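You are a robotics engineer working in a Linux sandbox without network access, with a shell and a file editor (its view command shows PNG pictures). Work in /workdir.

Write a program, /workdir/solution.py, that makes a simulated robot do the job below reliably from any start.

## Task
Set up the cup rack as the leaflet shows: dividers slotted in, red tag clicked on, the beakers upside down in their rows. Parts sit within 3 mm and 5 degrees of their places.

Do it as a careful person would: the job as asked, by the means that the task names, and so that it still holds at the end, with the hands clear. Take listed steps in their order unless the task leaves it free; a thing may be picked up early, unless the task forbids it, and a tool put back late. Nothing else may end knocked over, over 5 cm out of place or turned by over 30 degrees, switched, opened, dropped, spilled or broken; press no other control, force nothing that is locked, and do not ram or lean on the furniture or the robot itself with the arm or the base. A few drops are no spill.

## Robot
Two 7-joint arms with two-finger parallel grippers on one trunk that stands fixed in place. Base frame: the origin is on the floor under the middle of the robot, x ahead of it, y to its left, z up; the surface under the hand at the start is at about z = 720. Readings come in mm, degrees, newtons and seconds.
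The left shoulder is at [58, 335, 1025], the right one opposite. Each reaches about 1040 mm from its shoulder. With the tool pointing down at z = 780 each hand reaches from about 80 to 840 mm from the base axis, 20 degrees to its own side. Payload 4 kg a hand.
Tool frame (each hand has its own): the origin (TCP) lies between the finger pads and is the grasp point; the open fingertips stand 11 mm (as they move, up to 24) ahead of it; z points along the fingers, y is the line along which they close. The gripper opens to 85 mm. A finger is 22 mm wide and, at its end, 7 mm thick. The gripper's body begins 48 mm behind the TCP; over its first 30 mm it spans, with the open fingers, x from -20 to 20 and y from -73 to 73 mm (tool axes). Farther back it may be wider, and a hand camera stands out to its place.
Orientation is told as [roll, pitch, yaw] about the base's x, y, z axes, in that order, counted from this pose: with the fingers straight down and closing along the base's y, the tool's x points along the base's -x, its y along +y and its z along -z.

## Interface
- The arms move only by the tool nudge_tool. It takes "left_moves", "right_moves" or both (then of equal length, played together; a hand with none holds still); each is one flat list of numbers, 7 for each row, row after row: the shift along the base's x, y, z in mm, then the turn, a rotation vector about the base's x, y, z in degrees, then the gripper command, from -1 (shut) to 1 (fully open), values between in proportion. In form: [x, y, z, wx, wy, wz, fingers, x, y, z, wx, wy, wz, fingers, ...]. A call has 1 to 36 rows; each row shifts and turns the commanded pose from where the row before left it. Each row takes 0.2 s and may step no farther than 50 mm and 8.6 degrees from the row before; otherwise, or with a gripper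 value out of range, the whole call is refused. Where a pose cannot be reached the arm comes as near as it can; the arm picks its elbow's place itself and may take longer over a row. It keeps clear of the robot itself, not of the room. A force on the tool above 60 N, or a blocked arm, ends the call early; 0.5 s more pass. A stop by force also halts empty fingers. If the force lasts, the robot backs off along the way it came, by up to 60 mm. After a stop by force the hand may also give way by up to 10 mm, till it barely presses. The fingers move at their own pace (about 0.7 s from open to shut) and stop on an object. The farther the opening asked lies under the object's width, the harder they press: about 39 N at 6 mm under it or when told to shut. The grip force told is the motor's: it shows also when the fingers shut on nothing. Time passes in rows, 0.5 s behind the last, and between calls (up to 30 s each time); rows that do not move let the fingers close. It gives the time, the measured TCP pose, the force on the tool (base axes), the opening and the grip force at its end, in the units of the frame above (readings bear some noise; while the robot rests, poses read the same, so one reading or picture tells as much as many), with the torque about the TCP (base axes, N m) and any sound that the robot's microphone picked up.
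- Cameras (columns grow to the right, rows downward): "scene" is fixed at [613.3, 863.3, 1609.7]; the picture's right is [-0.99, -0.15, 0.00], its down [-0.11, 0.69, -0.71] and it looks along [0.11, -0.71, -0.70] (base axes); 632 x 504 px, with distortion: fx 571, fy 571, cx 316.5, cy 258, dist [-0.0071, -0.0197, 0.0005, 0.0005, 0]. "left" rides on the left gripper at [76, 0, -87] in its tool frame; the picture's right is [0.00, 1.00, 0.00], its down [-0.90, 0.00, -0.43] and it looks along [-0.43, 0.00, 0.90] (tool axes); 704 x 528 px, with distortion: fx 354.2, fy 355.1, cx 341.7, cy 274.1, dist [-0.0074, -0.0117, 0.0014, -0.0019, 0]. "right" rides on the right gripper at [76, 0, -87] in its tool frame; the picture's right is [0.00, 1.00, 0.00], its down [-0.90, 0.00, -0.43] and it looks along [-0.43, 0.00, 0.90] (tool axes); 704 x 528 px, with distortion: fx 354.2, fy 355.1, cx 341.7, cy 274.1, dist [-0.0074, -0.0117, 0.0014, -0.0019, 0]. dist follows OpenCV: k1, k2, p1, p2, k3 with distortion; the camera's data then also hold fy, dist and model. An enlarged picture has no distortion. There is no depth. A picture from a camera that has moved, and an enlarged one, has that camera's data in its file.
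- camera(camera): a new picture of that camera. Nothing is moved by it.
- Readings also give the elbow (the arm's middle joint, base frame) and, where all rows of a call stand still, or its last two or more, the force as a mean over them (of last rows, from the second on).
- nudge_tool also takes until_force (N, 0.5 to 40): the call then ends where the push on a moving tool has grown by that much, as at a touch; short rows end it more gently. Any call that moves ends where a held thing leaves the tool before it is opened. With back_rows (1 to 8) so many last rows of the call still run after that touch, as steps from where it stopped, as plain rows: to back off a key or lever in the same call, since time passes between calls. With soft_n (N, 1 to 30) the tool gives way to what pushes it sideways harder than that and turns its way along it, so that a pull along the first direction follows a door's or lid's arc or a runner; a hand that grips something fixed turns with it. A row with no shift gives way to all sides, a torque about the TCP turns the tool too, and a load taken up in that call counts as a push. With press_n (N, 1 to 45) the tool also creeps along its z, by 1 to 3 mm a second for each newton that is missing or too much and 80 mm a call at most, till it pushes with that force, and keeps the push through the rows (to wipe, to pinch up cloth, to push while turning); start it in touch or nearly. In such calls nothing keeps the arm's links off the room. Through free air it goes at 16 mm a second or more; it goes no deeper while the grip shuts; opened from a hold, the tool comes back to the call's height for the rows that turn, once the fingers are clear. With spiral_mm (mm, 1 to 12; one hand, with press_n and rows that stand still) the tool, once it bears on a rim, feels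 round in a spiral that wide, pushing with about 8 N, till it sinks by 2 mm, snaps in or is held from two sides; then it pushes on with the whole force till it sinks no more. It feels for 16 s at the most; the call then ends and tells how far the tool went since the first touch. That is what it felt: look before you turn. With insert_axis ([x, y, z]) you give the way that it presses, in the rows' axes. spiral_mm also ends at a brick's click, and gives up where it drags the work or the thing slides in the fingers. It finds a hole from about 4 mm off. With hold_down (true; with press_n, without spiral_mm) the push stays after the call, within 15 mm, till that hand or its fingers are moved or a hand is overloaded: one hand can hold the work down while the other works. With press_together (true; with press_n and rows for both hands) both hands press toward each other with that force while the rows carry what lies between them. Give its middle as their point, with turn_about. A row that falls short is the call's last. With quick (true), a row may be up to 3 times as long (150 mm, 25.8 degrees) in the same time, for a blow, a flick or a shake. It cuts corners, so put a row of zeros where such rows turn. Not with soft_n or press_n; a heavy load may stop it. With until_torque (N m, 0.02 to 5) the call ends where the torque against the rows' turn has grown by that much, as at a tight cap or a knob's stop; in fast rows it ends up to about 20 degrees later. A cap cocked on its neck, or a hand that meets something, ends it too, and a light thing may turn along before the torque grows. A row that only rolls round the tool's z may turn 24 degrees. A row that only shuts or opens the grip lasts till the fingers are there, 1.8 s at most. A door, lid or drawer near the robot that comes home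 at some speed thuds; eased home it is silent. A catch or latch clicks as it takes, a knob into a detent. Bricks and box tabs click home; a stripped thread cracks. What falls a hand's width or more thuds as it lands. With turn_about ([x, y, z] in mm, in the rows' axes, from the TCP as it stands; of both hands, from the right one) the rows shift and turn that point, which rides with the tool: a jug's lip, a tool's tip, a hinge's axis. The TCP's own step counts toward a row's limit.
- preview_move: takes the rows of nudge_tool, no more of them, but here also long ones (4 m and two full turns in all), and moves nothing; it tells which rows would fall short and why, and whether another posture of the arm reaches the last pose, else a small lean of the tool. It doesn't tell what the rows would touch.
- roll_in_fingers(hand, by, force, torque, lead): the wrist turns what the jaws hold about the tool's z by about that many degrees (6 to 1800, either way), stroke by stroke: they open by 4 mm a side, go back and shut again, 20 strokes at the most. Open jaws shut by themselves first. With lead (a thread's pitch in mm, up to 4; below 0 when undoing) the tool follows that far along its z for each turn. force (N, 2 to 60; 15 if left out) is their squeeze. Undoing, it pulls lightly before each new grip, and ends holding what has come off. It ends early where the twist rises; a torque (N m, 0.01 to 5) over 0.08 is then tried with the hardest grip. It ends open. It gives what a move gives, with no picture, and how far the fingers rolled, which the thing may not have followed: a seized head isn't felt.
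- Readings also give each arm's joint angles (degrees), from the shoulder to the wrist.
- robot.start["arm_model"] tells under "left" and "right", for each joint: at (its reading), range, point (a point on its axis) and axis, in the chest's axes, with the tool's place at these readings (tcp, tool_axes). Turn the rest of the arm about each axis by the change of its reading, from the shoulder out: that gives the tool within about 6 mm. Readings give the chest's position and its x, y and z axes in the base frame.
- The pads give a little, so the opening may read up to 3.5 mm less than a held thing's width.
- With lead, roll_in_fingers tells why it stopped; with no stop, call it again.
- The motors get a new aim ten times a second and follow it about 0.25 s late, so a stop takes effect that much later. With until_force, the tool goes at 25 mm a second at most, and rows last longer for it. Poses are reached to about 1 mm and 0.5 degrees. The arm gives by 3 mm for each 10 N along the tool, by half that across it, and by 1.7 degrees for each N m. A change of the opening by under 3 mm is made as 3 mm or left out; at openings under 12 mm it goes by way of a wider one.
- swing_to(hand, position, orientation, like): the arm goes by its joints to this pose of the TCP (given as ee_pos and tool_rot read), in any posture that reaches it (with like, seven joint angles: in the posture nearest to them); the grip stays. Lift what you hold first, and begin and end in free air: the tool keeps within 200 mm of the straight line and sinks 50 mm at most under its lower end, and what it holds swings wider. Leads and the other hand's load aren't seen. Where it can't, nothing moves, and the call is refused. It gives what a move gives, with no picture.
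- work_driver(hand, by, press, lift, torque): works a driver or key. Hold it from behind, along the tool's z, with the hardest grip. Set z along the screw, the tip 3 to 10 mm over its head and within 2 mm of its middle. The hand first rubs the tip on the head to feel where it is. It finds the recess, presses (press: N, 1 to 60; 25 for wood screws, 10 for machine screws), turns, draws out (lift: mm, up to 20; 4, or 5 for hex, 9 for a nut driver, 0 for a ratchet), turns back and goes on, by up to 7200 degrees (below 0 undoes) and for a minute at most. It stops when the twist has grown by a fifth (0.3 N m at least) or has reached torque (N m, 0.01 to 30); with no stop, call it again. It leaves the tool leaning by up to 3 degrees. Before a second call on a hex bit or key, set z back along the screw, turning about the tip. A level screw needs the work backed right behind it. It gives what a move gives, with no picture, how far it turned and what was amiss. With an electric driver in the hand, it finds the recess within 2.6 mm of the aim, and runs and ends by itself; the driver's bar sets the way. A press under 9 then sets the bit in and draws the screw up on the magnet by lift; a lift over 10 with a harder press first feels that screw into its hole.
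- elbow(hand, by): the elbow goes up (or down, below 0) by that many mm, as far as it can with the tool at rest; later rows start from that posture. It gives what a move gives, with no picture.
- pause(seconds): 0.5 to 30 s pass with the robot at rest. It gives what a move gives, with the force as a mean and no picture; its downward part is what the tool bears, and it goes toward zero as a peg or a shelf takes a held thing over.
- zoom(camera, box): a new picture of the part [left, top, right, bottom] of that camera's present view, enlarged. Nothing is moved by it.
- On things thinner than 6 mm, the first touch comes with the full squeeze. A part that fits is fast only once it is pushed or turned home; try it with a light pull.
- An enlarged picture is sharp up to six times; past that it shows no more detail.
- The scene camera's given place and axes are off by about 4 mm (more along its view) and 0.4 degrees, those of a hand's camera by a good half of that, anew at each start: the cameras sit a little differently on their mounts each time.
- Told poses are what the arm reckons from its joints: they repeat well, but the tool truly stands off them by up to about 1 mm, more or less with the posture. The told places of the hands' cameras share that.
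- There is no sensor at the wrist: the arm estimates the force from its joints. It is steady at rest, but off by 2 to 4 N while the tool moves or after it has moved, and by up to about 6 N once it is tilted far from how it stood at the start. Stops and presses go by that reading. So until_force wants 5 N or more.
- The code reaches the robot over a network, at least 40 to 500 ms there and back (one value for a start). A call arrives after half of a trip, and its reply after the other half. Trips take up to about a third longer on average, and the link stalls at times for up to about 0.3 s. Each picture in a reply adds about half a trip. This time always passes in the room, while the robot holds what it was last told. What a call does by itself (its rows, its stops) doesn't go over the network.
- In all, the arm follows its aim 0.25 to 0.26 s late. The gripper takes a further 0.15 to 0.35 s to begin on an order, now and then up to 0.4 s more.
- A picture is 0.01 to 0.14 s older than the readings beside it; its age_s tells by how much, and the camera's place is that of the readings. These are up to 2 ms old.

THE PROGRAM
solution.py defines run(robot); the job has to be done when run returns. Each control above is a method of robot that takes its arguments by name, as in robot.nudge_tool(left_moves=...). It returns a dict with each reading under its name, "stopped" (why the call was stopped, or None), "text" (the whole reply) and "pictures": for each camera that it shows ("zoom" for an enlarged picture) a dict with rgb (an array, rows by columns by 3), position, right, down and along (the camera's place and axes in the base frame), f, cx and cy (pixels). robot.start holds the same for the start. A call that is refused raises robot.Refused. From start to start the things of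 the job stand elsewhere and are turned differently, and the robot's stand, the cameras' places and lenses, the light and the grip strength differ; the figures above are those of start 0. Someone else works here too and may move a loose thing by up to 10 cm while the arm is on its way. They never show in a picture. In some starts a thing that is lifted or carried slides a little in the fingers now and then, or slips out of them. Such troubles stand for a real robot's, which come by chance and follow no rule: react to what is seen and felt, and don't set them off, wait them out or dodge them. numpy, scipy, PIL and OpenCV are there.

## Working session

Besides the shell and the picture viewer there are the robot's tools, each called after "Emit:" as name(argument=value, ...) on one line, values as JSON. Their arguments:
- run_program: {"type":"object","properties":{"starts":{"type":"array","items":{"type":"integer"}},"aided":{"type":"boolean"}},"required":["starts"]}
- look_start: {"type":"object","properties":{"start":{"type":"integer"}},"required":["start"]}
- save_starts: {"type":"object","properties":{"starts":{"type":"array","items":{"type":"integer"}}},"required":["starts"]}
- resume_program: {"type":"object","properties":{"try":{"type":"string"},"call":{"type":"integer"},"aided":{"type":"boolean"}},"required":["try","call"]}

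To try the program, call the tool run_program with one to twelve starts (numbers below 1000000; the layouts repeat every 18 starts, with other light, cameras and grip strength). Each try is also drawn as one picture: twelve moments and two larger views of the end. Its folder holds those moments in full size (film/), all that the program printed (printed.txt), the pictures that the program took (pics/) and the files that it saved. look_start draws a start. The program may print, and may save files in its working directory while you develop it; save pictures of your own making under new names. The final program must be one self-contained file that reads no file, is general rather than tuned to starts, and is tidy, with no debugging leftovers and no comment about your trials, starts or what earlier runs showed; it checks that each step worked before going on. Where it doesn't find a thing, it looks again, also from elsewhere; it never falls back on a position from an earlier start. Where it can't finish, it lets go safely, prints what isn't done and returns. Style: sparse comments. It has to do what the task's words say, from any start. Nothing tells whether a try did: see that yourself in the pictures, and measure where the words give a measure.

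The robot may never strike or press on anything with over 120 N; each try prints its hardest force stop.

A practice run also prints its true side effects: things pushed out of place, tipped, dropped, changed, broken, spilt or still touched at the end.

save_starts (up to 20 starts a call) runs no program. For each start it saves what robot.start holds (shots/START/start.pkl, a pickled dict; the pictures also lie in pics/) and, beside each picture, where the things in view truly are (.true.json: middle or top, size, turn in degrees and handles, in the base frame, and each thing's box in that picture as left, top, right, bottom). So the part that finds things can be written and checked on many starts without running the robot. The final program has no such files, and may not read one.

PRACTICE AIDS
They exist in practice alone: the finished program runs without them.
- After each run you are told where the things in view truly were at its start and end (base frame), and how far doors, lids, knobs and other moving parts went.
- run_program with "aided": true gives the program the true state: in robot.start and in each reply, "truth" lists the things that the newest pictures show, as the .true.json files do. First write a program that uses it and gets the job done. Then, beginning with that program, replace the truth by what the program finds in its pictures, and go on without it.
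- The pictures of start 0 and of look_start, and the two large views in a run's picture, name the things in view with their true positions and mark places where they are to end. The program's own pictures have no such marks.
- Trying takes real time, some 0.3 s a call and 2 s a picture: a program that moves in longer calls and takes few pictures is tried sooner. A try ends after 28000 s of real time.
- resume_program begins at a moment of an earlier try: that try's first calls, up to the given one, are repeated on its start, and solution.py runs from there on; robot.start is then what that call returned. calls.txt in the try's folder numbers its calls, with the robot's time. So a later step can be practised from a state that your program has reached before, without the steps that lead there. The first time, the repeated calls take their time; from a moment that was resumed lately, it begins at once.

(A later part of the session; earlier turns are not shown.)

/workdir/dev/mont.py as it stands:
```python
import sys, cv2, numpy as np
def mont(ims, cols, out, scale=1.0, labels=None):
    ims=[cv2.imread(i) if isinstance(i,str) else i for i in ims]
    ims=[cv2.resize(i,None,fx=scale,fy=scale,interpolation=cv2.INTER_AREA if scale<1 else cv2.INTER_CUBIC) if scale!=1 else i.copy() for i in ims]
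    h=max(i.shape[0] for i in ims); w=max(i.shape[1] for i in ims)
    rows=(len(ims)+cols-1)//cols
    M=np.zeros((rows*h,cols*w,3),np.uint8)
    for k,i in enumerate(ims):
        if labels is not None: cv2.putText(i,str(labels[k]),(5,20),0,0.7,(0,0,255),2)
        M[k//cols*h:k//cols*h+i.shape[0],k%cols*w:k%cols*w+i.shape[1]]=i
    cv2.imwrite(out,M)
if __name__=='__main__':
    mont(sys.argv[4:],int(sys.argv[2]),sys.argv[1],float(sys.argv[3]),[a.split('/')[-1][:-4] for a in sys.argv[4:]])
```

```bash
cd /workdir; ls -la . dev dev/src runs; cat dev/src/a_geom.py dev/src/b_model.py
```

```text
.:
total 36
drwxr-xr-x  7 agent agent 4096 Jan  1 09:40 .
drwxr-xr-x 22 root  root  4096 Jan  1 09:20 ..
drwxr-xr-x  3 agent agent 4096 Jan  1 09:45 dev
drwxr-xr-x  2 agent agent 4096 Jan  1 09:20 pics
drwxr-xr-x  9 agent agent 4096 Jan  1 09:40 runs
drwxr-xr-x 20 agent agent 4096 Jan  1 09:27 shots
-rw-r--r--  1 agent agent 5427 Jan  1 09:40 solution.py
drwxr-xr-x  3 agent agent 4096 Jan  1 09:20 start0

dev:
total 2132
drwxr-xr-x 3 agent agent    4096 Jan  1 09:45 .
drwxr-xr-x 7 agent agent    4096 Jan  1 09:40 ..
-rw-r--r-- 1 agent agent  955308 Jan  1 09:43 a.png
-rw-r--r-- 1 agent agent 1165042 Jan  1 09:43 b.png
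-rw-r--r-- 1 agent agent    2717 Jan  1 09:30 base.py
-rw-r--r-- 1 agent agent     951 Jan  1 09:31 e1.py
-rw-r--r-- 1 agent agent    1500 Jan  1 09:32 e2.py
-rw-r--r-- 1 agent agent     828 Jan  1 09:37 e3.py
-rw-r--r-- 1 agent agent    1172 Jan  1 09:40 e4.py
-rw-r--r-- 1 agent agent     783 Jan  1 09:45 lib.py
-rw-r--r-- 1 agent agent     789 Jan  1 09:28 mont.py
-rw-r--r-- 1 agent agent    1537 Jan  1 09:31 mv.py
-rw-r--r-- 1 agent agent     915 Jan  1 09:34 rect.py
drwxr-xr-x 2 agent agent    4096 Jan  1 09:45 src
-rw-r--r-- 1 agent agent    1875 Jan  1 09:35 t_ik.py
-rw-r--r-- 1 agent agent     851 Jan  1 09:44 t_pad.py

dev/src:
total 44
drwxr-xr-x 2 agent agent  4096 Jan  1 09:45 .
drwxr-xr-x 3 agent agent  4096 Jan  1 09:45 ..
-rw-r--r-- 1 agent agent  3476 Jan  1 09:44 a_geom.py
-rw-r--r-- 1 agent agent 10171 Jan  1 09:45 b_model.py
-rw-r--r-- 1 agent agent  7408 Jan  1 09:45 c_view.py
-rw-r--r-- 1 agent agent  9609 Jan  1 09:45 d_find.py

runs:
total 36
drwxr-xr-x 9 agent agent 4096 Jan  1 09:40 .
drwxr-xr-x 7 agent agent 4096 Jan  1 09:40 ..
drwxr-xr-x 3 agent agent 4096 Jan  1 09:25 001_start0
drwxr-xr-x 4 agent agent 4096 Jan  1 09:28 003_start5
drwxr-xr-x 4 agent agent 4096 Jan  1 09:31 004_start8
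drwxr-xr-x 4 agent agent 4096 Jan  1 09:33 005_start8
drwxr-xr-x 4 agent agent 4096 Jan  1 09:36 006_start8
drwxr-xr-x 4 agent agent 4096 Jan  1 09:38 007_start8
drwxr-xr-x 4 agent agent 4096 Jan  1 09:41 008_start12
"""Sets up the cup rack as its leaflet shows: dividers, red tag, then the beakers row by row.

Poses are 4x4 matrices in the base frame; lengths are in mm and angles in degrees.
"""
import itertools
from dataclasses import dataclass

import cv2
import numpy as np
from scipy import ndimage
from scipy.spatial import ConvexHull
from scipy.spatial.transform import Rotation

TABLE = 720.0
SIDES = ("left", "right")
X, Y, Z = np.eye(3)


# ---------------------------------------------------------------- geometry

def frame(place=(0, 0, 0), turn=(0, 0, 0)):
    pose = np.eye(4)
    pose[:3, :3] = cv2.Rodrigues(np.radians(np.asarray(turn, float)))[0]
    pose[:3, 3] = place
    return pose


def apply(pose, points):
    return np.asarray(points, float) @ pose[:3, :3].T + pose[:3, 3]


def local(pose, points):
    return (np.asarray(points, float) - pose[:3, 3]) @ pose[:3, :3]


def inverse(pose):
    return np.linalg.inv(pose)


def raised(pose, height):
    return frame(height * Z) @ pose


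def placed_at(pose, place):
    return frame(np.asarray(place) - pose[:3, 3]) @ pose


def unit(v):
    return v / np.maximum(np.linalg.norm(v, axis=-1, keepdims=True), 1e-9)


def heading(v):
    return np.degrees(np.arctan2(v[1], v[0]))


def step_between(a, b):
    """Shift and rotation vector, in the base axes, that lead from pose a to pose b."""
    turn = Rotation.from_matrix(b[..., :3, :3] @ np.swapaxes(a[..., :3, :3], -1, -2))
    return b[..., :3, 3] - a[..., :3, 3], turn.as_rotvec(degrees=True)


def apart(a, b):
    return tuple(np.linalg.norm(v) for v in step_between(a, b))


def grid(*ranges):
    return np.stack(np.meshgrid(*ranges, indexing="ij"), -1).reshape(-1, len(ranges))


@dataclass(eq=False)
class Solid:
    """A box, or with a taper the cone inside it."""
    pose: np.ndarray
    half: np.ndarray
    taper: float = 0.0

    def distance(self, points):
        p = local(self.pose, points)
        if self.taper:
            radius = self.half[0] - self.taper * np.clip(p[..., 2] + self.half[2], 0, 2 * self.half[2])
            d = np.stack([np.hypot(p[..., 0], p[..., 1]) - radius, abs(p[..., 2]) - self.half[2]], -1)
        else:
            d = abs(p) - self.half
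        return np.linalg.norm(np.maximum(d, 0), axis=-1) + np.minimum(d.max(-1), 0)

    def hides(self, eye, points, margin=0.0):
        start, end = local(self.pose, eye), local(self.pose, points)
        half, way = self.half + margin, end - start + 1e-9
        a, b = (-half - start) / way, (half - start) / way
        enter, leave = np.minimum(a, b).max(-1), np.maximum(a, b).min(-1)
        return (enter < leave) & (enter < 0.995) & (leave > 0)

    def skin(self, spacing):
        p = grid(*[np.linspace(-h, h, int(np.ceil(2 * h / spacing)) + 1) for h in self.half])
        p = p[(abs(p) > self.half - 1e-6).any(1)]
        if self.taper:
            radius = self.half[0] - self.taper * (p[:, 2:] + self.half[2])
            p[:, :2] *= np.minimum(1, radius / np.maximum(np.hypot(p[:, :1], p[:, 1:2]), 1e-6))
        return apply(self.pose, p)


def block(pose, xs, ys, zs):
    ends = np.array([xs, ys, zs], float)
    return Solid(pose @ frame(ends.mean(1)), abs(ends[:, 1] - ends[:, 0]) / 2)


def clearance(points, solids):
    return np.min([s.distance(points) for s in solids], axis=0)


def hidden(eye, points, solids, margin=0.0):
    mask = np.zeros(len(points), bool)
    for s in solids:
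        mask |= s.hides(eye, points, margin)
    return mask


# ---------------------------------------------------------------- the things

# The rack's frame lies under its middle: x along the rows, y from the tag's side to the back.
RACK_HALF, RACK_WALL, RACK_FLOOR, RACK_RIM = np.array([142.5, 108.0]), 6.0, 8.0, 54.0
MESH = (RACK_HALF - RACK_WALL) / [12, 9]
PITCH = 69.0
TONGUE = np.array([100.0, -116.5])
LEDGE_TOP, TONGUE_TOP = 30.0, 45.0
TRAY_HALF, TRAY_FLOOR, TRAY_RIM = np.array([150.0, 115.0]), 6.0, 17.0
RING = (15.5, 18.7)
ROWS = ("brown", "green", "white")
DIVIDERS = ("long", "short")
# A part's frame lies in its middle, with z up as it sits in the rack.
HALF = {"long": (135.5, 1.5, 21), "short": (101, 1.5, 21), "tag": (15, 6, 15), **dict.fromkeys(ROWS, (28, 28, 37))}
TAPER = 0.085


@dataclass(eq=False)
class Part:
    kind: str
    pose: np.ndarray

    @property
    def half(self):
        return np.array(HALF[self.kind], float)

    @property
    def place(self):
        return self.pose[:3, 3]

    def solid(self, pose=None):
        return Solid(self.pose if pose is None else pose, self.half, TAPER if self.kind in ROWS else 0.0)


@dataclass(eq=False)
class Seat:
    """Where a part belongs, in the rack's frame."""
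    name: str
    kind: str
    pose: np.ndarray
    part: Part = None


def seats():
    level = RACK_FLOOR + 21
    for name, row in (("back", 0.5), ("front", -0.5)):
        yield Seat(f"{name} long divider", "long", frame((0, row * PITCH, level)))
    for name, column in (("right", 1), ("middle", 0), ("left", -1)):
        yield Seat(f"{name} short divider", "short", frame((column * PITCH, 0, level), 90 * Z))
    yield Seat("red tag", "tag", frame((*TONGUE, LEDGE_TOP + 15)))
    for row, colour in enumerate(ROWS):
        for column in range(4):
            place = ((column - 1.5) * PITCH, (1 - row) * PITCH, RACK_FLOOR + 37)
            yield Seat(f"{colour} beaker {column + 1}", colour, frame(place))


def rim_solids(pose, half, wall, height):
    (a, b), (c, d) = half, half - wall
    spans = [((-a, a), (k * d, k * b)) for k in (-1, 1)] + [((k * c, k * a), (-b, b)) for k in (-1, 1)]
    return [block(pose, xs, ys, (0, height)) for xs, ys in spans]


def rack_solids(pose):
    x, y = TONGUE
    return rim_solids(pose, RACK_HALF, RACK_WALL, RACK_RIM) + [
        block(pose, (x - 18, x + 18), (y - 8.5, y + 8.5), (LEDGE_TOP - 8, LEDGE_TOP)),
        block(pose, (x - 11, x + 11), (y - 2, y + 2), (LEDGE_TOP, TONGUE_TOP)),
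        block(pose, (-RACK_HALF[0], RACK_HALF[0]), (-RACK_HALF[1], RACK_HALF[1]), (0, RACK_FLOOR))]


def tray_solids(pose):
    return rim_solids(pose, TRAY_HALF + 1, 10.0, TRAY_RIM) + [Solid(raised(pose, 3), np.r_[TRAY_HALF, 3])]


# ---------------------------------------------------------------- the robot's shape and kinematics

CAMERA = np.array([76.0, 0.0, -87.0])
CAMERA_LEAN = 25.5
WRIST = 309.5
FULL_OPENING = 85.0
TOOL_DOWN = np.diag([-1.0, 1.0, -1.0])


def tool_pose(place, towards, tilt):
    """The tool with its camera on the side `towards` and its fingers leaning that way by `tilt`."""
    return frame(place, towards * Z) @ frame(turn=-tilt * Y) @ frame(turn=180 * X)


def fingertip(opening):
    return float(np.interp(opening, [25, 40, 55, 70, 85], [24.5, 23, 20.5, 16.5, 11]))


def hand_solids(pose, opening):
    w, tip = opening / 2, fingertip(opening)
    solids = [block(pose, (-20, 20), (-40, 40), (-92, -48)), block(pose, (-38, 38), (-38, 38), (-200, -92)),
              block(pose, (-55, -28), (-18, 18), (-123, -82)), block(pose, (64, 102), (-20, 20), (-118, -82)),
              block(pose, (38, 83), (-50, 50), (-178, -130))]
    for k in (-1, 1):
        solids += [block(pose, (-11, 11), (k * w, k * (w + 7)), (tip - 38, tip)),
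                   block(pose, (-11, 11), (k * (w + 7), k * (w + 13)), (tip - 40, tip - 6)),
                   block(pose, (-15, 15), (k * w, k * (w + 32)), (tip - 60, tip - 42)),
                   block(pose, (-19, 19), (k * w / 2, k * (64 + w / 4)), (-92, tip - 60))]
    return solids


HAND_BEADS = np.array([[0, 0, 0, 26], [0, 40, -55, 36], [0, -40, -55, 36], [0, 0, -120, 52], [82, 0, -100, 27],
                       [58, 25, -155, 33], [58, -25, -155, 33], [0, 0, -185, 42], [0, 0, -245, 44]], float)
UPPER_ARM, FOREARM = np.array([0.35, 0.6, 0.8, 1.0]), np.array([0.25, 0.5, 0.75, 1.0])
BEAD_RADII = np.r_[np.full(4, 50.0), np.full(4, 47.0), HAND_BEADS[:, 3]]
TRUNK = [block(np.eye(4), (-150, 90), (-70, 70), (0, 1700)), block(np.eye(4), (-150, 150), (-450, 450), (0, 760))]


class Arm:
    """One arm's kinematics, for many postures at once, and its latest readings."""

    def __init__(self, side, start):
        model, chest = start["arm_model"][side], np.array(start["chest position"], float)
        self.side = side
        self.zero, self.limits = np.array(model["at"], float), np.array(model["range"], float)
        self.pivots, self.axes = np.array(model["point"]) + chest, unit(np.array(model["axis"], float))
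        self.tool = frame(np.array(model["tcp"]) + chest)
        self.tool[:3, :3] = Rotation.from_matrix(np.array(model["tool_axes"]).T).as_matrix()
        self.shoulder = self.pivots[1]
        self.camera_error = np.zeros(3)
        self.load = None
        self.read(start)
        self.aim, self.opening = self.pose, self.width

    def read(self, reply):
        if f"{self.side}_ee_pos" in reply:
            self.pose = frame(reply[f"{self.side}_ee_pos"])
            self.pose[:3, :3] = Rotation.from_euler("xyz", reply[f"{self.side}_tool_rot"], degrees=True).as_matrix() @ TOOL_DOWN
            self.joints = np.array(reply[f"{self.side}_joint angles"], float)
            self.width = reply[f"{self.side}_gripper_width"]
            self.force = np.array(reply[f"{self.side}_ft_force"], float)

    def chain(self, joints):
        """Tool poses, joint points and joint axes for rows of joint angles."""
        angle = np.radians(joints - self.zero)[..., None, None]
        turn, shift = np.tile(np.eye(3), (len(joints), 1, 1)), np.zeros((len(joints), 3))
        points, axes = [], []
        for i, (pivot, axis) in enumerate(zip(self.pivots, self.axes)):
            points.append(turn @ pivot + shift)
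            axes.append(turn @ axis)
            cross = np.cross(np.eye(3), axis)
            turn = turn @ (np.eye(3) + np.sin(angle[:, i]) * cross + (1 - np.cos(angle[:, i])) * cross @ cross)
            shift = points[-1] - turn @ pivot
        pose = np.tile(np.eye(4), (len(joints), 1, 1))
        pose[:, :3, :3], pose[:, :3, 3] = turn @ self.tool[:3, :3], turn @ self.tool[:3, 3] + shift
        return pose, np.stack(points, 1), np.stack(axes, 1)

    def solve(self, joints, goals, rounds):
        """Least joint motion towards the goals, as the arm itself moves; gives the joints and what is left."""
        for _ in range(rounds):
            pose, points, axes = self.chain(joints)
            shift, turn = step_between(pose, goals)
            miss = np.c_[shift, 300 * np.radians(turn)]
            jacobian = np.concatenate([np.cross(axes, pose[:, None, :3, 3] - points), 300 * axes], 2)
            normal = jacobian.transpose(0, 2, 1) @ jacobian + 100 * np.eye(6)
            move = np.degrees(jacobian @ np.linalg.solve(normal, miss[..., None]))[..., 0]
            joints = joints + move / np.maximum(1, abs(move).max(1, keepdims=True) / 20)
        return joints, np.linalg.norm(miss, axis=1)

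    def trace(self, joints, paths):
        """Joint angles along straight runs between the poses of each path, and whether it stays in reach."""
        track, reached = [joints], np.ones(len(joints), bool)
        for k in range(paths.shape[1] - 1):
            shift, turn = step_between(paths[:, k], paths[:, k + 1])
            count = int(max(np.linalg.norm(shift, axis=1).max() / 35, np.linalg.norm(turn, axis=1).max() / 10)) + 1
            for t in np.arange(1, count + 1) / count:
                goals = paths[:, k].copy()
                goals[:, :3, 3] += t * shift
                goals[:, :3, :3] = Rotation.from_rotvec(t * turn, degrees=True).as_matrix() @ goals[:, :3, :3]
                joints, miss = self.solve(joints, goals, 3)
                reached &= miss < 3
                track.append(joints)
        return np.stack(track, 1), reached

    def postures(self, goals):
        """Several postures for each goal: (goals, postures, joints) and which of them reach it."""
        seeds = np.array([[0, 40, swivel, 70, roll, bend, 0] for swivel in (-60, -25, 0, 25, 60)
                          for roll, bend in ((0, 45), (90, 45), (-90, 45), (0, -30))], float)
        joints, goals = np.tile(seeds, (len(goals), 1)), np.repeat(goals, len(seeds), 0)
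        _, points, _ = self.chain(joints)
        wanted = goals[:, :3, 3] - WRIST * goals[:, :3, 2] - self.shoulder
        joints[:, 0] = (heading(wanted.T) - heading((points[:, 5] - self.shoulder).T)) * self.axes[0, 2]
        joints, miss = self.solve(joints, goals, 25)
        return ((joints + 180) % 360 - 180).reshape(-1, len(seeds), 7), miss.reshape(-1, len(seeds)) < 1

    def slack(self, joints):
        """Degrees to the nearest end of a joint's range."""
        return np.minimum(joints - self.limits[:, 0], self.limits[:, 1] - joints).min(-1)

    def beads(self, joints):
        """Middles of the balls that stand for the arm, for rows of joint angles."""
        pose, points, _ = self.chain(np.atleast_2d(joints))
        shoulder, elbow, wrist = (points[:, None, i] for i in (1, 3, 5))
        hand = HAND_BEADS[:, :3] @ pose[:, :3, :3].transpose(0, 2, 1) + pose[:, None, :3, 3]
        return np.concatenate([shoulder + (elbow - shoulder) * UPPER_ARM[:, None],
                               elbow + (wrist - elbow) * FOREARM[:, None], hand], 1)

    def solids(self, joints, pose, opening):
        links = [Solid(frame(p), np.full(3, 0.9 * r)) for p, r in zip(self.beads(joints)[0], BEAD_RADII)]
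        return hand_solids(pose, opening) + links[:8] + links[-2:]


def bead_gaps(a, b):
    """Gaps between each ball of one track and the nearest ball of another."""
    d = np.linalg.norm(a[:, :, None] - b.reshape(-1, 3), axis=-1) - np.tile(BEAD_RADII, len(b))
    return d.min(-1) - BEAD_RADII
```

```bash
cd /workdir; cat dev/src/c_view.py dev/src/d_find.py; cat dev/lib.py
```

```text
# ---------------------------------------------------------------- pictures

class View:
    """A picture with its camera."""

    def __init__(self, picture, shift=0.0, screens=()):
        self.rgb = np.asarray(picture["rgb"], np.float32)[..., :3]
        self.eye = np.asarray(picture["position"], float) + shift
        u, _, v = np.linalg.svd(np.array([picture[k] for k in ("right", "down", "along")], float).T)
        self.axes = u @ v
        self.focal = np.array([picture["f"], picture.get("fy", picture["f"])], float)
        self.middle = np.array([picture["cx"], picture["cy"]], float)
        self.dist = np.array(picture.get("dist", np.zeros(5)), float)
        self.size = np.array(self.rgb.shape[1::-1])
        self.screens = list(screens)
        self.layers = {}

    def project(self, points):
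        c = (np.asarray(points, float) - self.eye) @ self.axes
        x, y = np.moveaxis(np.clip(c[..., :2] / np.maximum(c[..., 2:], 1.0), -1.6, 1.6), -1, 0)
        k1, k2, p1, p2 = self.dist[:4]
        r = x * x + y * y
        g = 1 + k1 * r + k2 * r * r
        bent = [x * g + 2 * p1 * x * y + p2 * (r + 2 * x * x), y * g + p1 * (r + 2 * y * y) + 2 * p2 * x * y]
        return np.stack(bent, -1) * self.focal + self.middle

    def rays(self, pixels):
        xy = ((np.asarray(pixels, float) - self.middle) / self.focal).reshape(-1, 1, 2)
        xy = cv2.undistortPoints(xy, np.eye(3), self.dist).reshape(-1, 2)
        return np.c_[xy, np.ones(len(xy))] @ self.axes.T

    def on_level(self, pixels, z):
        rays = self.rays(pixels)
        return self.eye + rays * (z - self.eye[2]) / np.minimum(rays[:, 2:], -0.05)

    def scale(self, points):
        """Pixels per mm at these points."""
        return self.focal[0] / np.maximum((np.asarray(points) - self.eye) @ self.axes[:, 2], 1.0)

    def shows(self, points, screens=(), margin=1.0):
        uv = self.project(points)
        inside = ((uv > 3) & (uv < self.size - 4)).all(-1)
        return inside & ~hidden(self.eye, points, self.screens + list(screens), margin)

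    def layer(self, name):
        if name not in self.layers:
            r, g, b = np.moveaxis(cv2.GaussianBlur(self.rgb, (0, 0), 0.7), -1, 0)
            self.layers[name] = LAYERS[name](r, g, b).astype(np.float32)
        return self.layers[name]

    def read(self, name, pixels):
        uv = np.moveaxis(np.asarray(pixels), -1, 0)
        return ndimage.map_coordinates(self.layer(name), uv[::-1], order=1, mode="nearest")

    def flat(self, name, pose, half, step):
        """The layer as it lies in the pose's xy plane: index 0 runs along its x, index 1 along its y."""
        xs, ys = (np.arange(-h, h + step / 2, step) for h in half)
        points = apply(pose, grid(xs, ys, [0.0])).reshape(len(xs), len(ys), 3)
        uv = self.project(points).astype(np.float32)
        return cv2.remap(self.layer(name), uv[..., 0], uv[..., 1], cv2.INTER_LINEAR), points


LAYERS = {
    "light": lambda r, g, b: (r + g + b) / 3,
    "log": lambda r, g, b: 60 * np.log((r + g + b) / 3 + 12),
    "blue": lambda r, g, b: b - r,
    "red": lambda r, g, b: r - g,
    "brown ring": lambda r, g, b: g,
    "green ring": lambda r, g, b: r,
    "white ring": lambda r, g, b: 255 * (r - b) / (r + 10),
    "is blue": lambda r, g, b: (b - r > 0.22 * (b + r) + 8) & (b > 1.15 * g),
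    "is red": lambda r, g, b: (r - g > 0.27 * (r + g) + 8) & (b > 0.68 * g),
    "is green": lambda r, g, b: (g > 1.2 * r + 5) & (g > 1.15 * b + 5),
}


@dataclass
class Edges:
    """Points of a model with the direction of the edge there and the side where the layer falls off."""
    points: np.ndarray
    along: np.ndarray
    out: np.ndarray
    layer: str
    contrast: float
    weight: float = 1.0

    def only(self, mask):
        return Edges(self.points[mask], self.along[mask], self.out[mask], self.layer, self.contrast, self.weight)


def edge_lines(lines, spacing, layer, contrast, weight=1.0):
    rows = []
    for a, b, out in lines:
        a, b = np.array(a, float), np.array(b, float)
        n = max(1, round(np.linalg.norm(b - a) / spacing))
        rows += [(a + (b - a) * (i + 0.5) / n, unit(b - a), out) for i in range(n)]
    return Edges(*np.array(rows, float).reshape(-1, 3, 3).transpose(1, 0, 2), layer, contrast, weight)


def snap(view, edges, pose, reach):
    """Image normals of the edges, how far along them the picture's edges lie, and which were found."""
    points = apply(pose, edges.points)
    uv = view.project(points)
    tangent = unit(view.project(points + 0.1 * edges.along @ pose[:3, :3].T) - uv)
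    normal = tangent[:, ::-1] * [1, -1]
    normal *= np.sign(((view.project(points + 0.1 * edges.out @ pose[:3, :3].T) - uv) * normal).sum(1))[:, None]
    limit = np.maximum(reach * view.scale(points), 2.0)
    ticks = np.arange(-np.ceil(limit.max()) - 1, np.ceil(limit.max()) + 1.1, 0.5)
    line = uv[:, None] + ticks[:, None] * normal[:, None]
    profile = np.mean([view.read(edges.layer, line + k * tangent[:, None]) for k in (-1.5, 0, 1.5)], axis=0)
    fall = -ndimage.gaussian_filter1d(profile, 1.6, axis=1, order=1, mode="nearest") * 2
    near = np.abs(ticks) / limit[:, None]
    best = np.argmax(np.where(near <= 1, fall * (1 - 0.4 * near ** 2), -np.inf), axis=1)
    best = np.clip(best, 1, len(ticks) - 2)
    before, peak, after = (fall[np.arange(len(best)), best + k] for k in (-1, 0, 1))
    offset = ticks[best] + 0.5 * np.clip((after - before) / (2 * (2 * peak - before - after) + 1e-6), -1, 1)
    return normal, offset, (peak > edges.contrast) & (peak >= np.maximum(before, after) * 0.97)


def fit(sight, pose, freedom, reaches):
    """Moves a model onto the edges in one or more views.

    sight(pose) lists (view, edges); freedom is the expected error along and about the pose's own axes.
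    Gives the new pose and the share of the edge points that bear it out.
    """
    start, prior, share = pose, 1 / np.maximum(np.array(freedom, float), 1e-3), 0.0
    for reach in reaches:
        rows, misses, spreads, weights, total = [], [], [], [], 0
        for view, edges in sight(pose):
            if not len(edges.points):
                continue
            normal, offset, found = snap(view, edges, pose, reach)
            points = apply(pose, edges.points)
            uv = view.project(points)
            moved = [view.project(apply(pose @ frame(*np.split(0.01 * e, 2)), edges.points)) for e in np.eye(6)]
            rows.append(np.stack([((m - uv) * normal).sum(1) * 100 for m in moved], 1)[found])
            misses.append(offset[found])
            spreads.append(np.maximum(0.3 * reach * view.scale(points), 0.7)[found])
            weights.append(np.full(found.sum(), edges.weight))
            total += len(points)
        if not sum(map(len, misses)):
            return pose, 0.0
        rows, misses, spreads, weights = map(np.concatenate, (rows, misses, spreads, weights))
        drift = np.concatenate(step_between(np.eye(4), inverse(start) @ pose))
        move = np.zeros(6)
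        for widen in (3, 2, 1, 1, 1):
            w = weights / spreads ** 2 / (1 + ((misses - rows @ move) / (widen * spreads)) ** 2) ** 2
            move = np.linalg.solve(rows.T * w @ rows + np.diag(prior ** 2), rows.T * w @ misses - prior ** 2 * drift)
        pose = pose @ frame(move[:3], move[3:])
        share = (abs(misses - rows @ move) < 2 * spreads).sum() / total
    return pose, share


# ---------------------------------------------------------------- finding things

def rectangle(middle, half, z, sign=1):
    (x, y), (a, b) = middle, half
    return ([((x - a, y + k * b, z), (x + a, y + k * b, z), sign * k * Y) for k in (-1, 1)] +
            [((x + k * a, y - b, z), (x + k * a, y + b, z), sign * k * X) for k in (-1, 1)])


def mesh_lines():
    for i, j, k in itertools.product(range(-11, 12), range(-8, 9), (-1, 1)):
        x, y = MESH * [i, j]
        if (i + j) % 2:
            yield (x + 1.5 * k, y, RACK_FLOOR), (x + 1.5 * k, y + MESH[1], RACK_FLOOR), k * X
        else:
            yield (x, y + 1.5 * k, RACK_FLOOR), (x + MESH[0], y + 1.5 * k, RACK_FLOOR), k * Y


RIM_EDGES = edge_lines(rectangle((0, 0), RACK_HALF, RACK_RIM) +
                       rectangle((0, 0), RACK_HALF - RACK_WALL, RACK_RIM, -1), 4, "log", 1.0)
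MESH_EDGES = edge_lines(mesh_lines(), 12, "log", 2.0, 0.3)
LEDGE_EDGES = edge_lines(rectangle(TONGUE, (18, 8.5), LEDGE_TOP) + rectangle(TONGUE, (9, 2), TONGUE_TOP), 2, "log", 1.0)


def camera_error(view, tool, width):
    """How far the hand's camera sits from its told place, in the tool's axes, by the grey sides of the pads."""
    lines = []
    for k in (-1, 1):
        inner, outer = k * (width / 2 + 1.4), k * (width / 2 + 6.7)
        lines += [((11, inner, -22), (11, inner, 4), -k * Y), ((11, outer, -22), (11, outer, -2), k * Y),
                  ((11, inner + k, -26.3), (11, outer - k, -26.3), -Z)]
    edges = edge_lines(lines, 1, "log", 1.5)
    seen, share = fit(lambda _: [(view, edges)], tool, (4, 4, 4, 0, 0, 0), (6, 4, 2, 1, 0.6))
    return -local(tool, seen[:3, 3]) if share > 0.5 else np.zeros(3)


def contrast(view, edges, poses):
    """How well the edges stand out at each of the poses."""
    width = max(1.0, 1.5 / view.scale(poses[0][:3, 3]))
    inner, outer = (np.array([view.project(apply(p, edges.points + k * width * edges.out)) for p in poses]) for k in (-1, 1))
    fall = view.read(edges.layer, inner) - view.read(edges.layer, outer)
    return np.tanh(fall / (8 * edges.contrast)).mean(1)


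def blobs(view, layer, z):
    """Area in mm2 and outline on the level z of each patch of a colour, the largest first."""
    outlines, _ = cv2.findContours(view.layer(layer).astype(np.uint8), cv2.RETR_EXTERNAL, cv2.CHAIN_APPROX_NONE)
    found = [view.on_level(c[:, 0], z) for c in outlines if cv2.contourArea(c) > 12]
    return sorted(((cv2.contourArea(p[:, :2].astype(np.float32)), p) for p in found), key=lambda b: -b[0])


def fit_rack(view, pose, screens=(), freedom=(5, 5, 3, 0.3, 0.3, 2), reaches=(4, 2.5, 1.5, 1)):
    def sight(at):
        solids = rack_solids(at)[:-1] + list(screens)
        return [(view, e.only(view.shows(apply(at, e.points + 0.6 * Z), solids, 0))) for e in (RIM_EDGES, MESH_EDGES, LEDGE_EDGES)]
    return fit(sight, pose, freedom, reaches)


def find_rack(view):
    """The rack by the mesh of its floor, then by its rim; None where it is not in the view."""
    below = view.on_level([view.middle], TABLE + RACK_FLOOR)[0]
    image, _ = view.flat("log", frame(below), (300, 300), 1.5)
    spectrum = abs(np.fft.fft2((image - image.mean()) * np.outer(*map(np.hanning, image.shape)), (1024, 1024)))
    yaws = np.arange(0, 90, 0.25)

    def strength(angles):
        ring = np.array([np.cos(np.radians(angles)), np.sin(np.radians(angles))]) * 1024 * 1.5 / MESH.mean()
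        return np.max([ndimage.map_coordinates(spectrum, ring * k % 1024, order=1) for k in np.arange(0.97, 1.03, 0.004)], 0)

    yaw = yaws[np.argmax(strength(yaws) * strength(yaws + 90))]
    image, points = view.flat("log", frame(below, yaw * Z), (360, 360), 1.5)
    wave = np.exp(2j * np.pi * np.arange(len(image)) * 1.5 / MESH.mean())
    image = image - ndimage.gaussian_filter(image, 4)
    mesh = np.minimum(*[abs(ndimage.gaussian_filter(image * w, 5)) for w in (wave[:, None], wave[None])])
    tries = []
    for quarter, size in enumerate((RACK_HALF, RACK_HALF[::-1])):
        cover = ndimage.uniform_filter(np.sqrt(mesh), ((size - RACK_WALL) * 2 / 1.5).astype(int), mode="constant")
        middle = points[np.unravel_index(cover.argmax(), cover.shape)] - RACK_FLOOR * Z
        guess = frame(middle, (yaw + 90 * quarter) * Z)
        if guess[:2, 1] @ middle[:2] < 0:
            guess = guess @ frame(turn=180 * Z)
        poses = [guess @ frame(d) for d in grid(np.arange(-30, 31, 2), np.arange(-30, 31, 2), [0])]
        rim = RIM_EDGES.only(view.shows(apply(guess, RIM_EDGES.points)))
        if len(rim.points) > 200:
            tries.append(fit_rack(view, poses[np.argmax(contrast(view, rim, poses))]))
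    pose, share = max(tries, key=lambda t: t[1], default=(None, 0))
    return pose if share > 0.6 else None


def corners(kind):
    a, b, c = HALF[kind]
    cut = 3.0 if kind in DIVIDERS else 0.3
    return np.vstack([grid((-a, a), (-b, b), (cut - c, c - cut)), grid((cut - a, a - cut), (-b, b), (-c, c))])


def outline(view, kind, pose):
    """The edges that bound a divider or the tag in this view."""
    points = corners(kind)
    hull = points[ConvexHull(view.project(apply(pose, points))).vertices]
    eye, lines = local(pose, view.eye), []
    for a, b in zip(hull, np.roll(hull, -1, 0)):
        out = unit(np.cross(b - a, a - eye))
        if np.linalg.norm(b - a) > 2.5:
            lines.append((a + 0.6 * unit(b - a), b - 0.6 * unit(b - a), out * np.sign(out @ a)))
    if kind == "tag":
        return edge_lines(lines, 1.0, "red", 2.5)
    ends, sides = ([line for line in lines if (np.linalg.norm(line[1] - line[0]) > 50) == long] for long in (False, True))
    a, b = edge_lines(ends, 0.7, "blue", 3.0), edge_lines(sides, 4.0, "blue", 3.0)
    return Edges(np.r_[a.points, b.points], np.r_[a.along, b.along], np.r_[a.out, b.out], "blue", 3.0)


def ring_edges(colour):
    angle = np.radians(np.arange(0, 360, 7.5))
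    out = np.c_[np.cos(angle), np.sin(angle), 0 * angle]
    return Edges(np.r_[out * RING[0], out * RING[1]] + 37 * Z, np.tile(np.cross(Z, out), (2, 1)), np.r_[-out, out], f"{colour} ring", 1.2)


def fit_part(views, part, freedom, reaches, screens=()):
    def sight(pose):
        seen = [(v, ring_edges(part.kind) if part.kind in ROWS else outline(v, part.kind, pose)) for v in views]
        return [(v, e.only(v.shows(apply(pose, e.points), screens))) for v, e in seen]
    return fit(sight, part.pose, freedom, reaches)


def find_dividers(view, z):
    """Dividers that stand on edge, by their bright top at the level z."""
    below = frame(view.on_level([view.middle], z)[0])
    light, points = view.flat("light", below, (330, 330), 1.0)
    blue = view.flat("is blue", below, (330, 330), 1.0)[0] > 0.5
    ridge = cv2.morphologyEx(light, cv2.MORPH_TOPHAT, cv2.getStructuringElement(cv2.MORPH_ELLIPSE, (9, 9)))
    spots = points[blue & (ridge > 0.2 * light) & (ridge > 10)][:, :2]
    angle = np.radians(np.arange(0, 180, 0.5))
    normals, found = np.c_[np.cos(angle), np.sin(angle)], []
    for _ in range(10):
        if len(spots) < 150:
            break
        across = (spots - below[:2, 3]) @ normals.T
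        votes = np.array([np.convolve(np.bincount((a + 500).astype(int), minlength=1000), [1, 1, 1], "same") for a in across.T])
        k, offset = np.unravel_index(votes.argmax(), votes.shape)
        near = abs(across[:, k] + 499.5 - offset)
        line, spots = spots[near < 2.5], spots[near > 5]
        way = np.linalg.svd(line - line.mean(0), full_matrices=False)[2][0]
        along = np.sort((line - line.mean(0)) @ way)
        run = max(np.split(along, np.flatnonzero(np.diff(along) > 15) + 1), key=len)
        for kind in DIVIDERS:
            if abs(np.ptp(run) - 2 * HALF[kind][0] + 3) < 12:
                middle = line.mean(0) + way * (run[0] + run[-1]) / 2
                found.append(Part(kind, frame((*middle, z - 21), heading(way) * Z)))
    return found


def beaker_colour(view, top):
    angle = np.radians(np.arange(0, 360, 15))
    u, v = np.clip(view.project(top + 12 * np.c_[np.cos(angle), np.sin(angle), 0 * angle]), 0, view.size - 1).astype(int).T
    r, g, b = np.median(view.rgb[v, u], axis=0)
    if g > 1.12 * r and g > 1.1 * b:
        return "green"
    if r > 1.25 * g and g > b:
        return "brown"
    return "white" if min(r, g, b) > max(70, 0.68 * max(r, g, b)) else None


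def find_beakers(view, z):
    """Beakers that stand upside down, by the bare ring of their foot at the level z."""
    below, found = frame(view.on_level([view.middle], z)[0]), []
    for colour in ROWS:
        image, points = view.flat(f"{colour} ring", below, (260, 260), 1.0)

        def around(radius, angle):
            shift = np.float32([[1, 0, radius * np.cos(angle)], [0, 1, radius * np.sin(angle)]])
            return cv2.warpAffine(image, shift, image.shape[::-1])

        steps = [around(17.1, a) - np.maximum(around(13.5, a), around(20.6, a)) for a in np.radians(np.arange(0, 360, 22.5))]
        score = np.sort(steps, axis=0)[4]
        for top in points[(score == ndimage.maximum_filter(score, 25)) & (score > 2.5)]:
            if beaker_colour(view, top) == colour:
                part = Part(colour, frame(top - 37 * Z))
                part.pose, share = fit_part([view], part, (3, 3, 3, 0, 0, 0), (2, 1.5, 1))
                if share > 0.6:
                    found.append(part)
    return found


def find_tags(view):
    """Places of red patches that are about as large as the tag."""
    patches = [b for b in blobs(view, "is red", TABLE + 10) if 300 < b[0] < 3000]
    return [(p.min(0) + p.max(0)) / 2 for _, p in sorted(patches, key=lambda b: abs(np.log(b[0] / 1100)))]

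import glob,json,pickle,sys,os,time
for f in sorted(glob.glob('/workdir/dev/src/*.py')): exec(compile(open(f).read(),f,'exec'))
sys.path.insert(0,'/workdir/dev')
from mont import mont
from base import load
def yaw(P): return round(float(heading(P[:3,0])),2)
def draw(view,items,im=None,s=1):
    if im is None:
        im=np.ascontiguousarray(view.rgb[...,::-1]).astype(np.uint8)
        if s!=1: im=cv2.resize(im,None,fx=s,fy=s,interpolation=cv2.INTER_CUBIC)
    for pts,c in items:
        for u,v in (view.project(pts)+0.5)*s-0.5:
            if abs(u)<5000 and abs(v)<5000: cv2.circle(im,(int(u*16),int(v*16)),10,c,-1,cv2.LINE_AA,4)
    return im
def part_pts(view,p):
    e=ring_edges(p.kind) if p.kind in ROWS else outline(view,p.kind,p.pose)
    return apply(p.pose,e.points)
```

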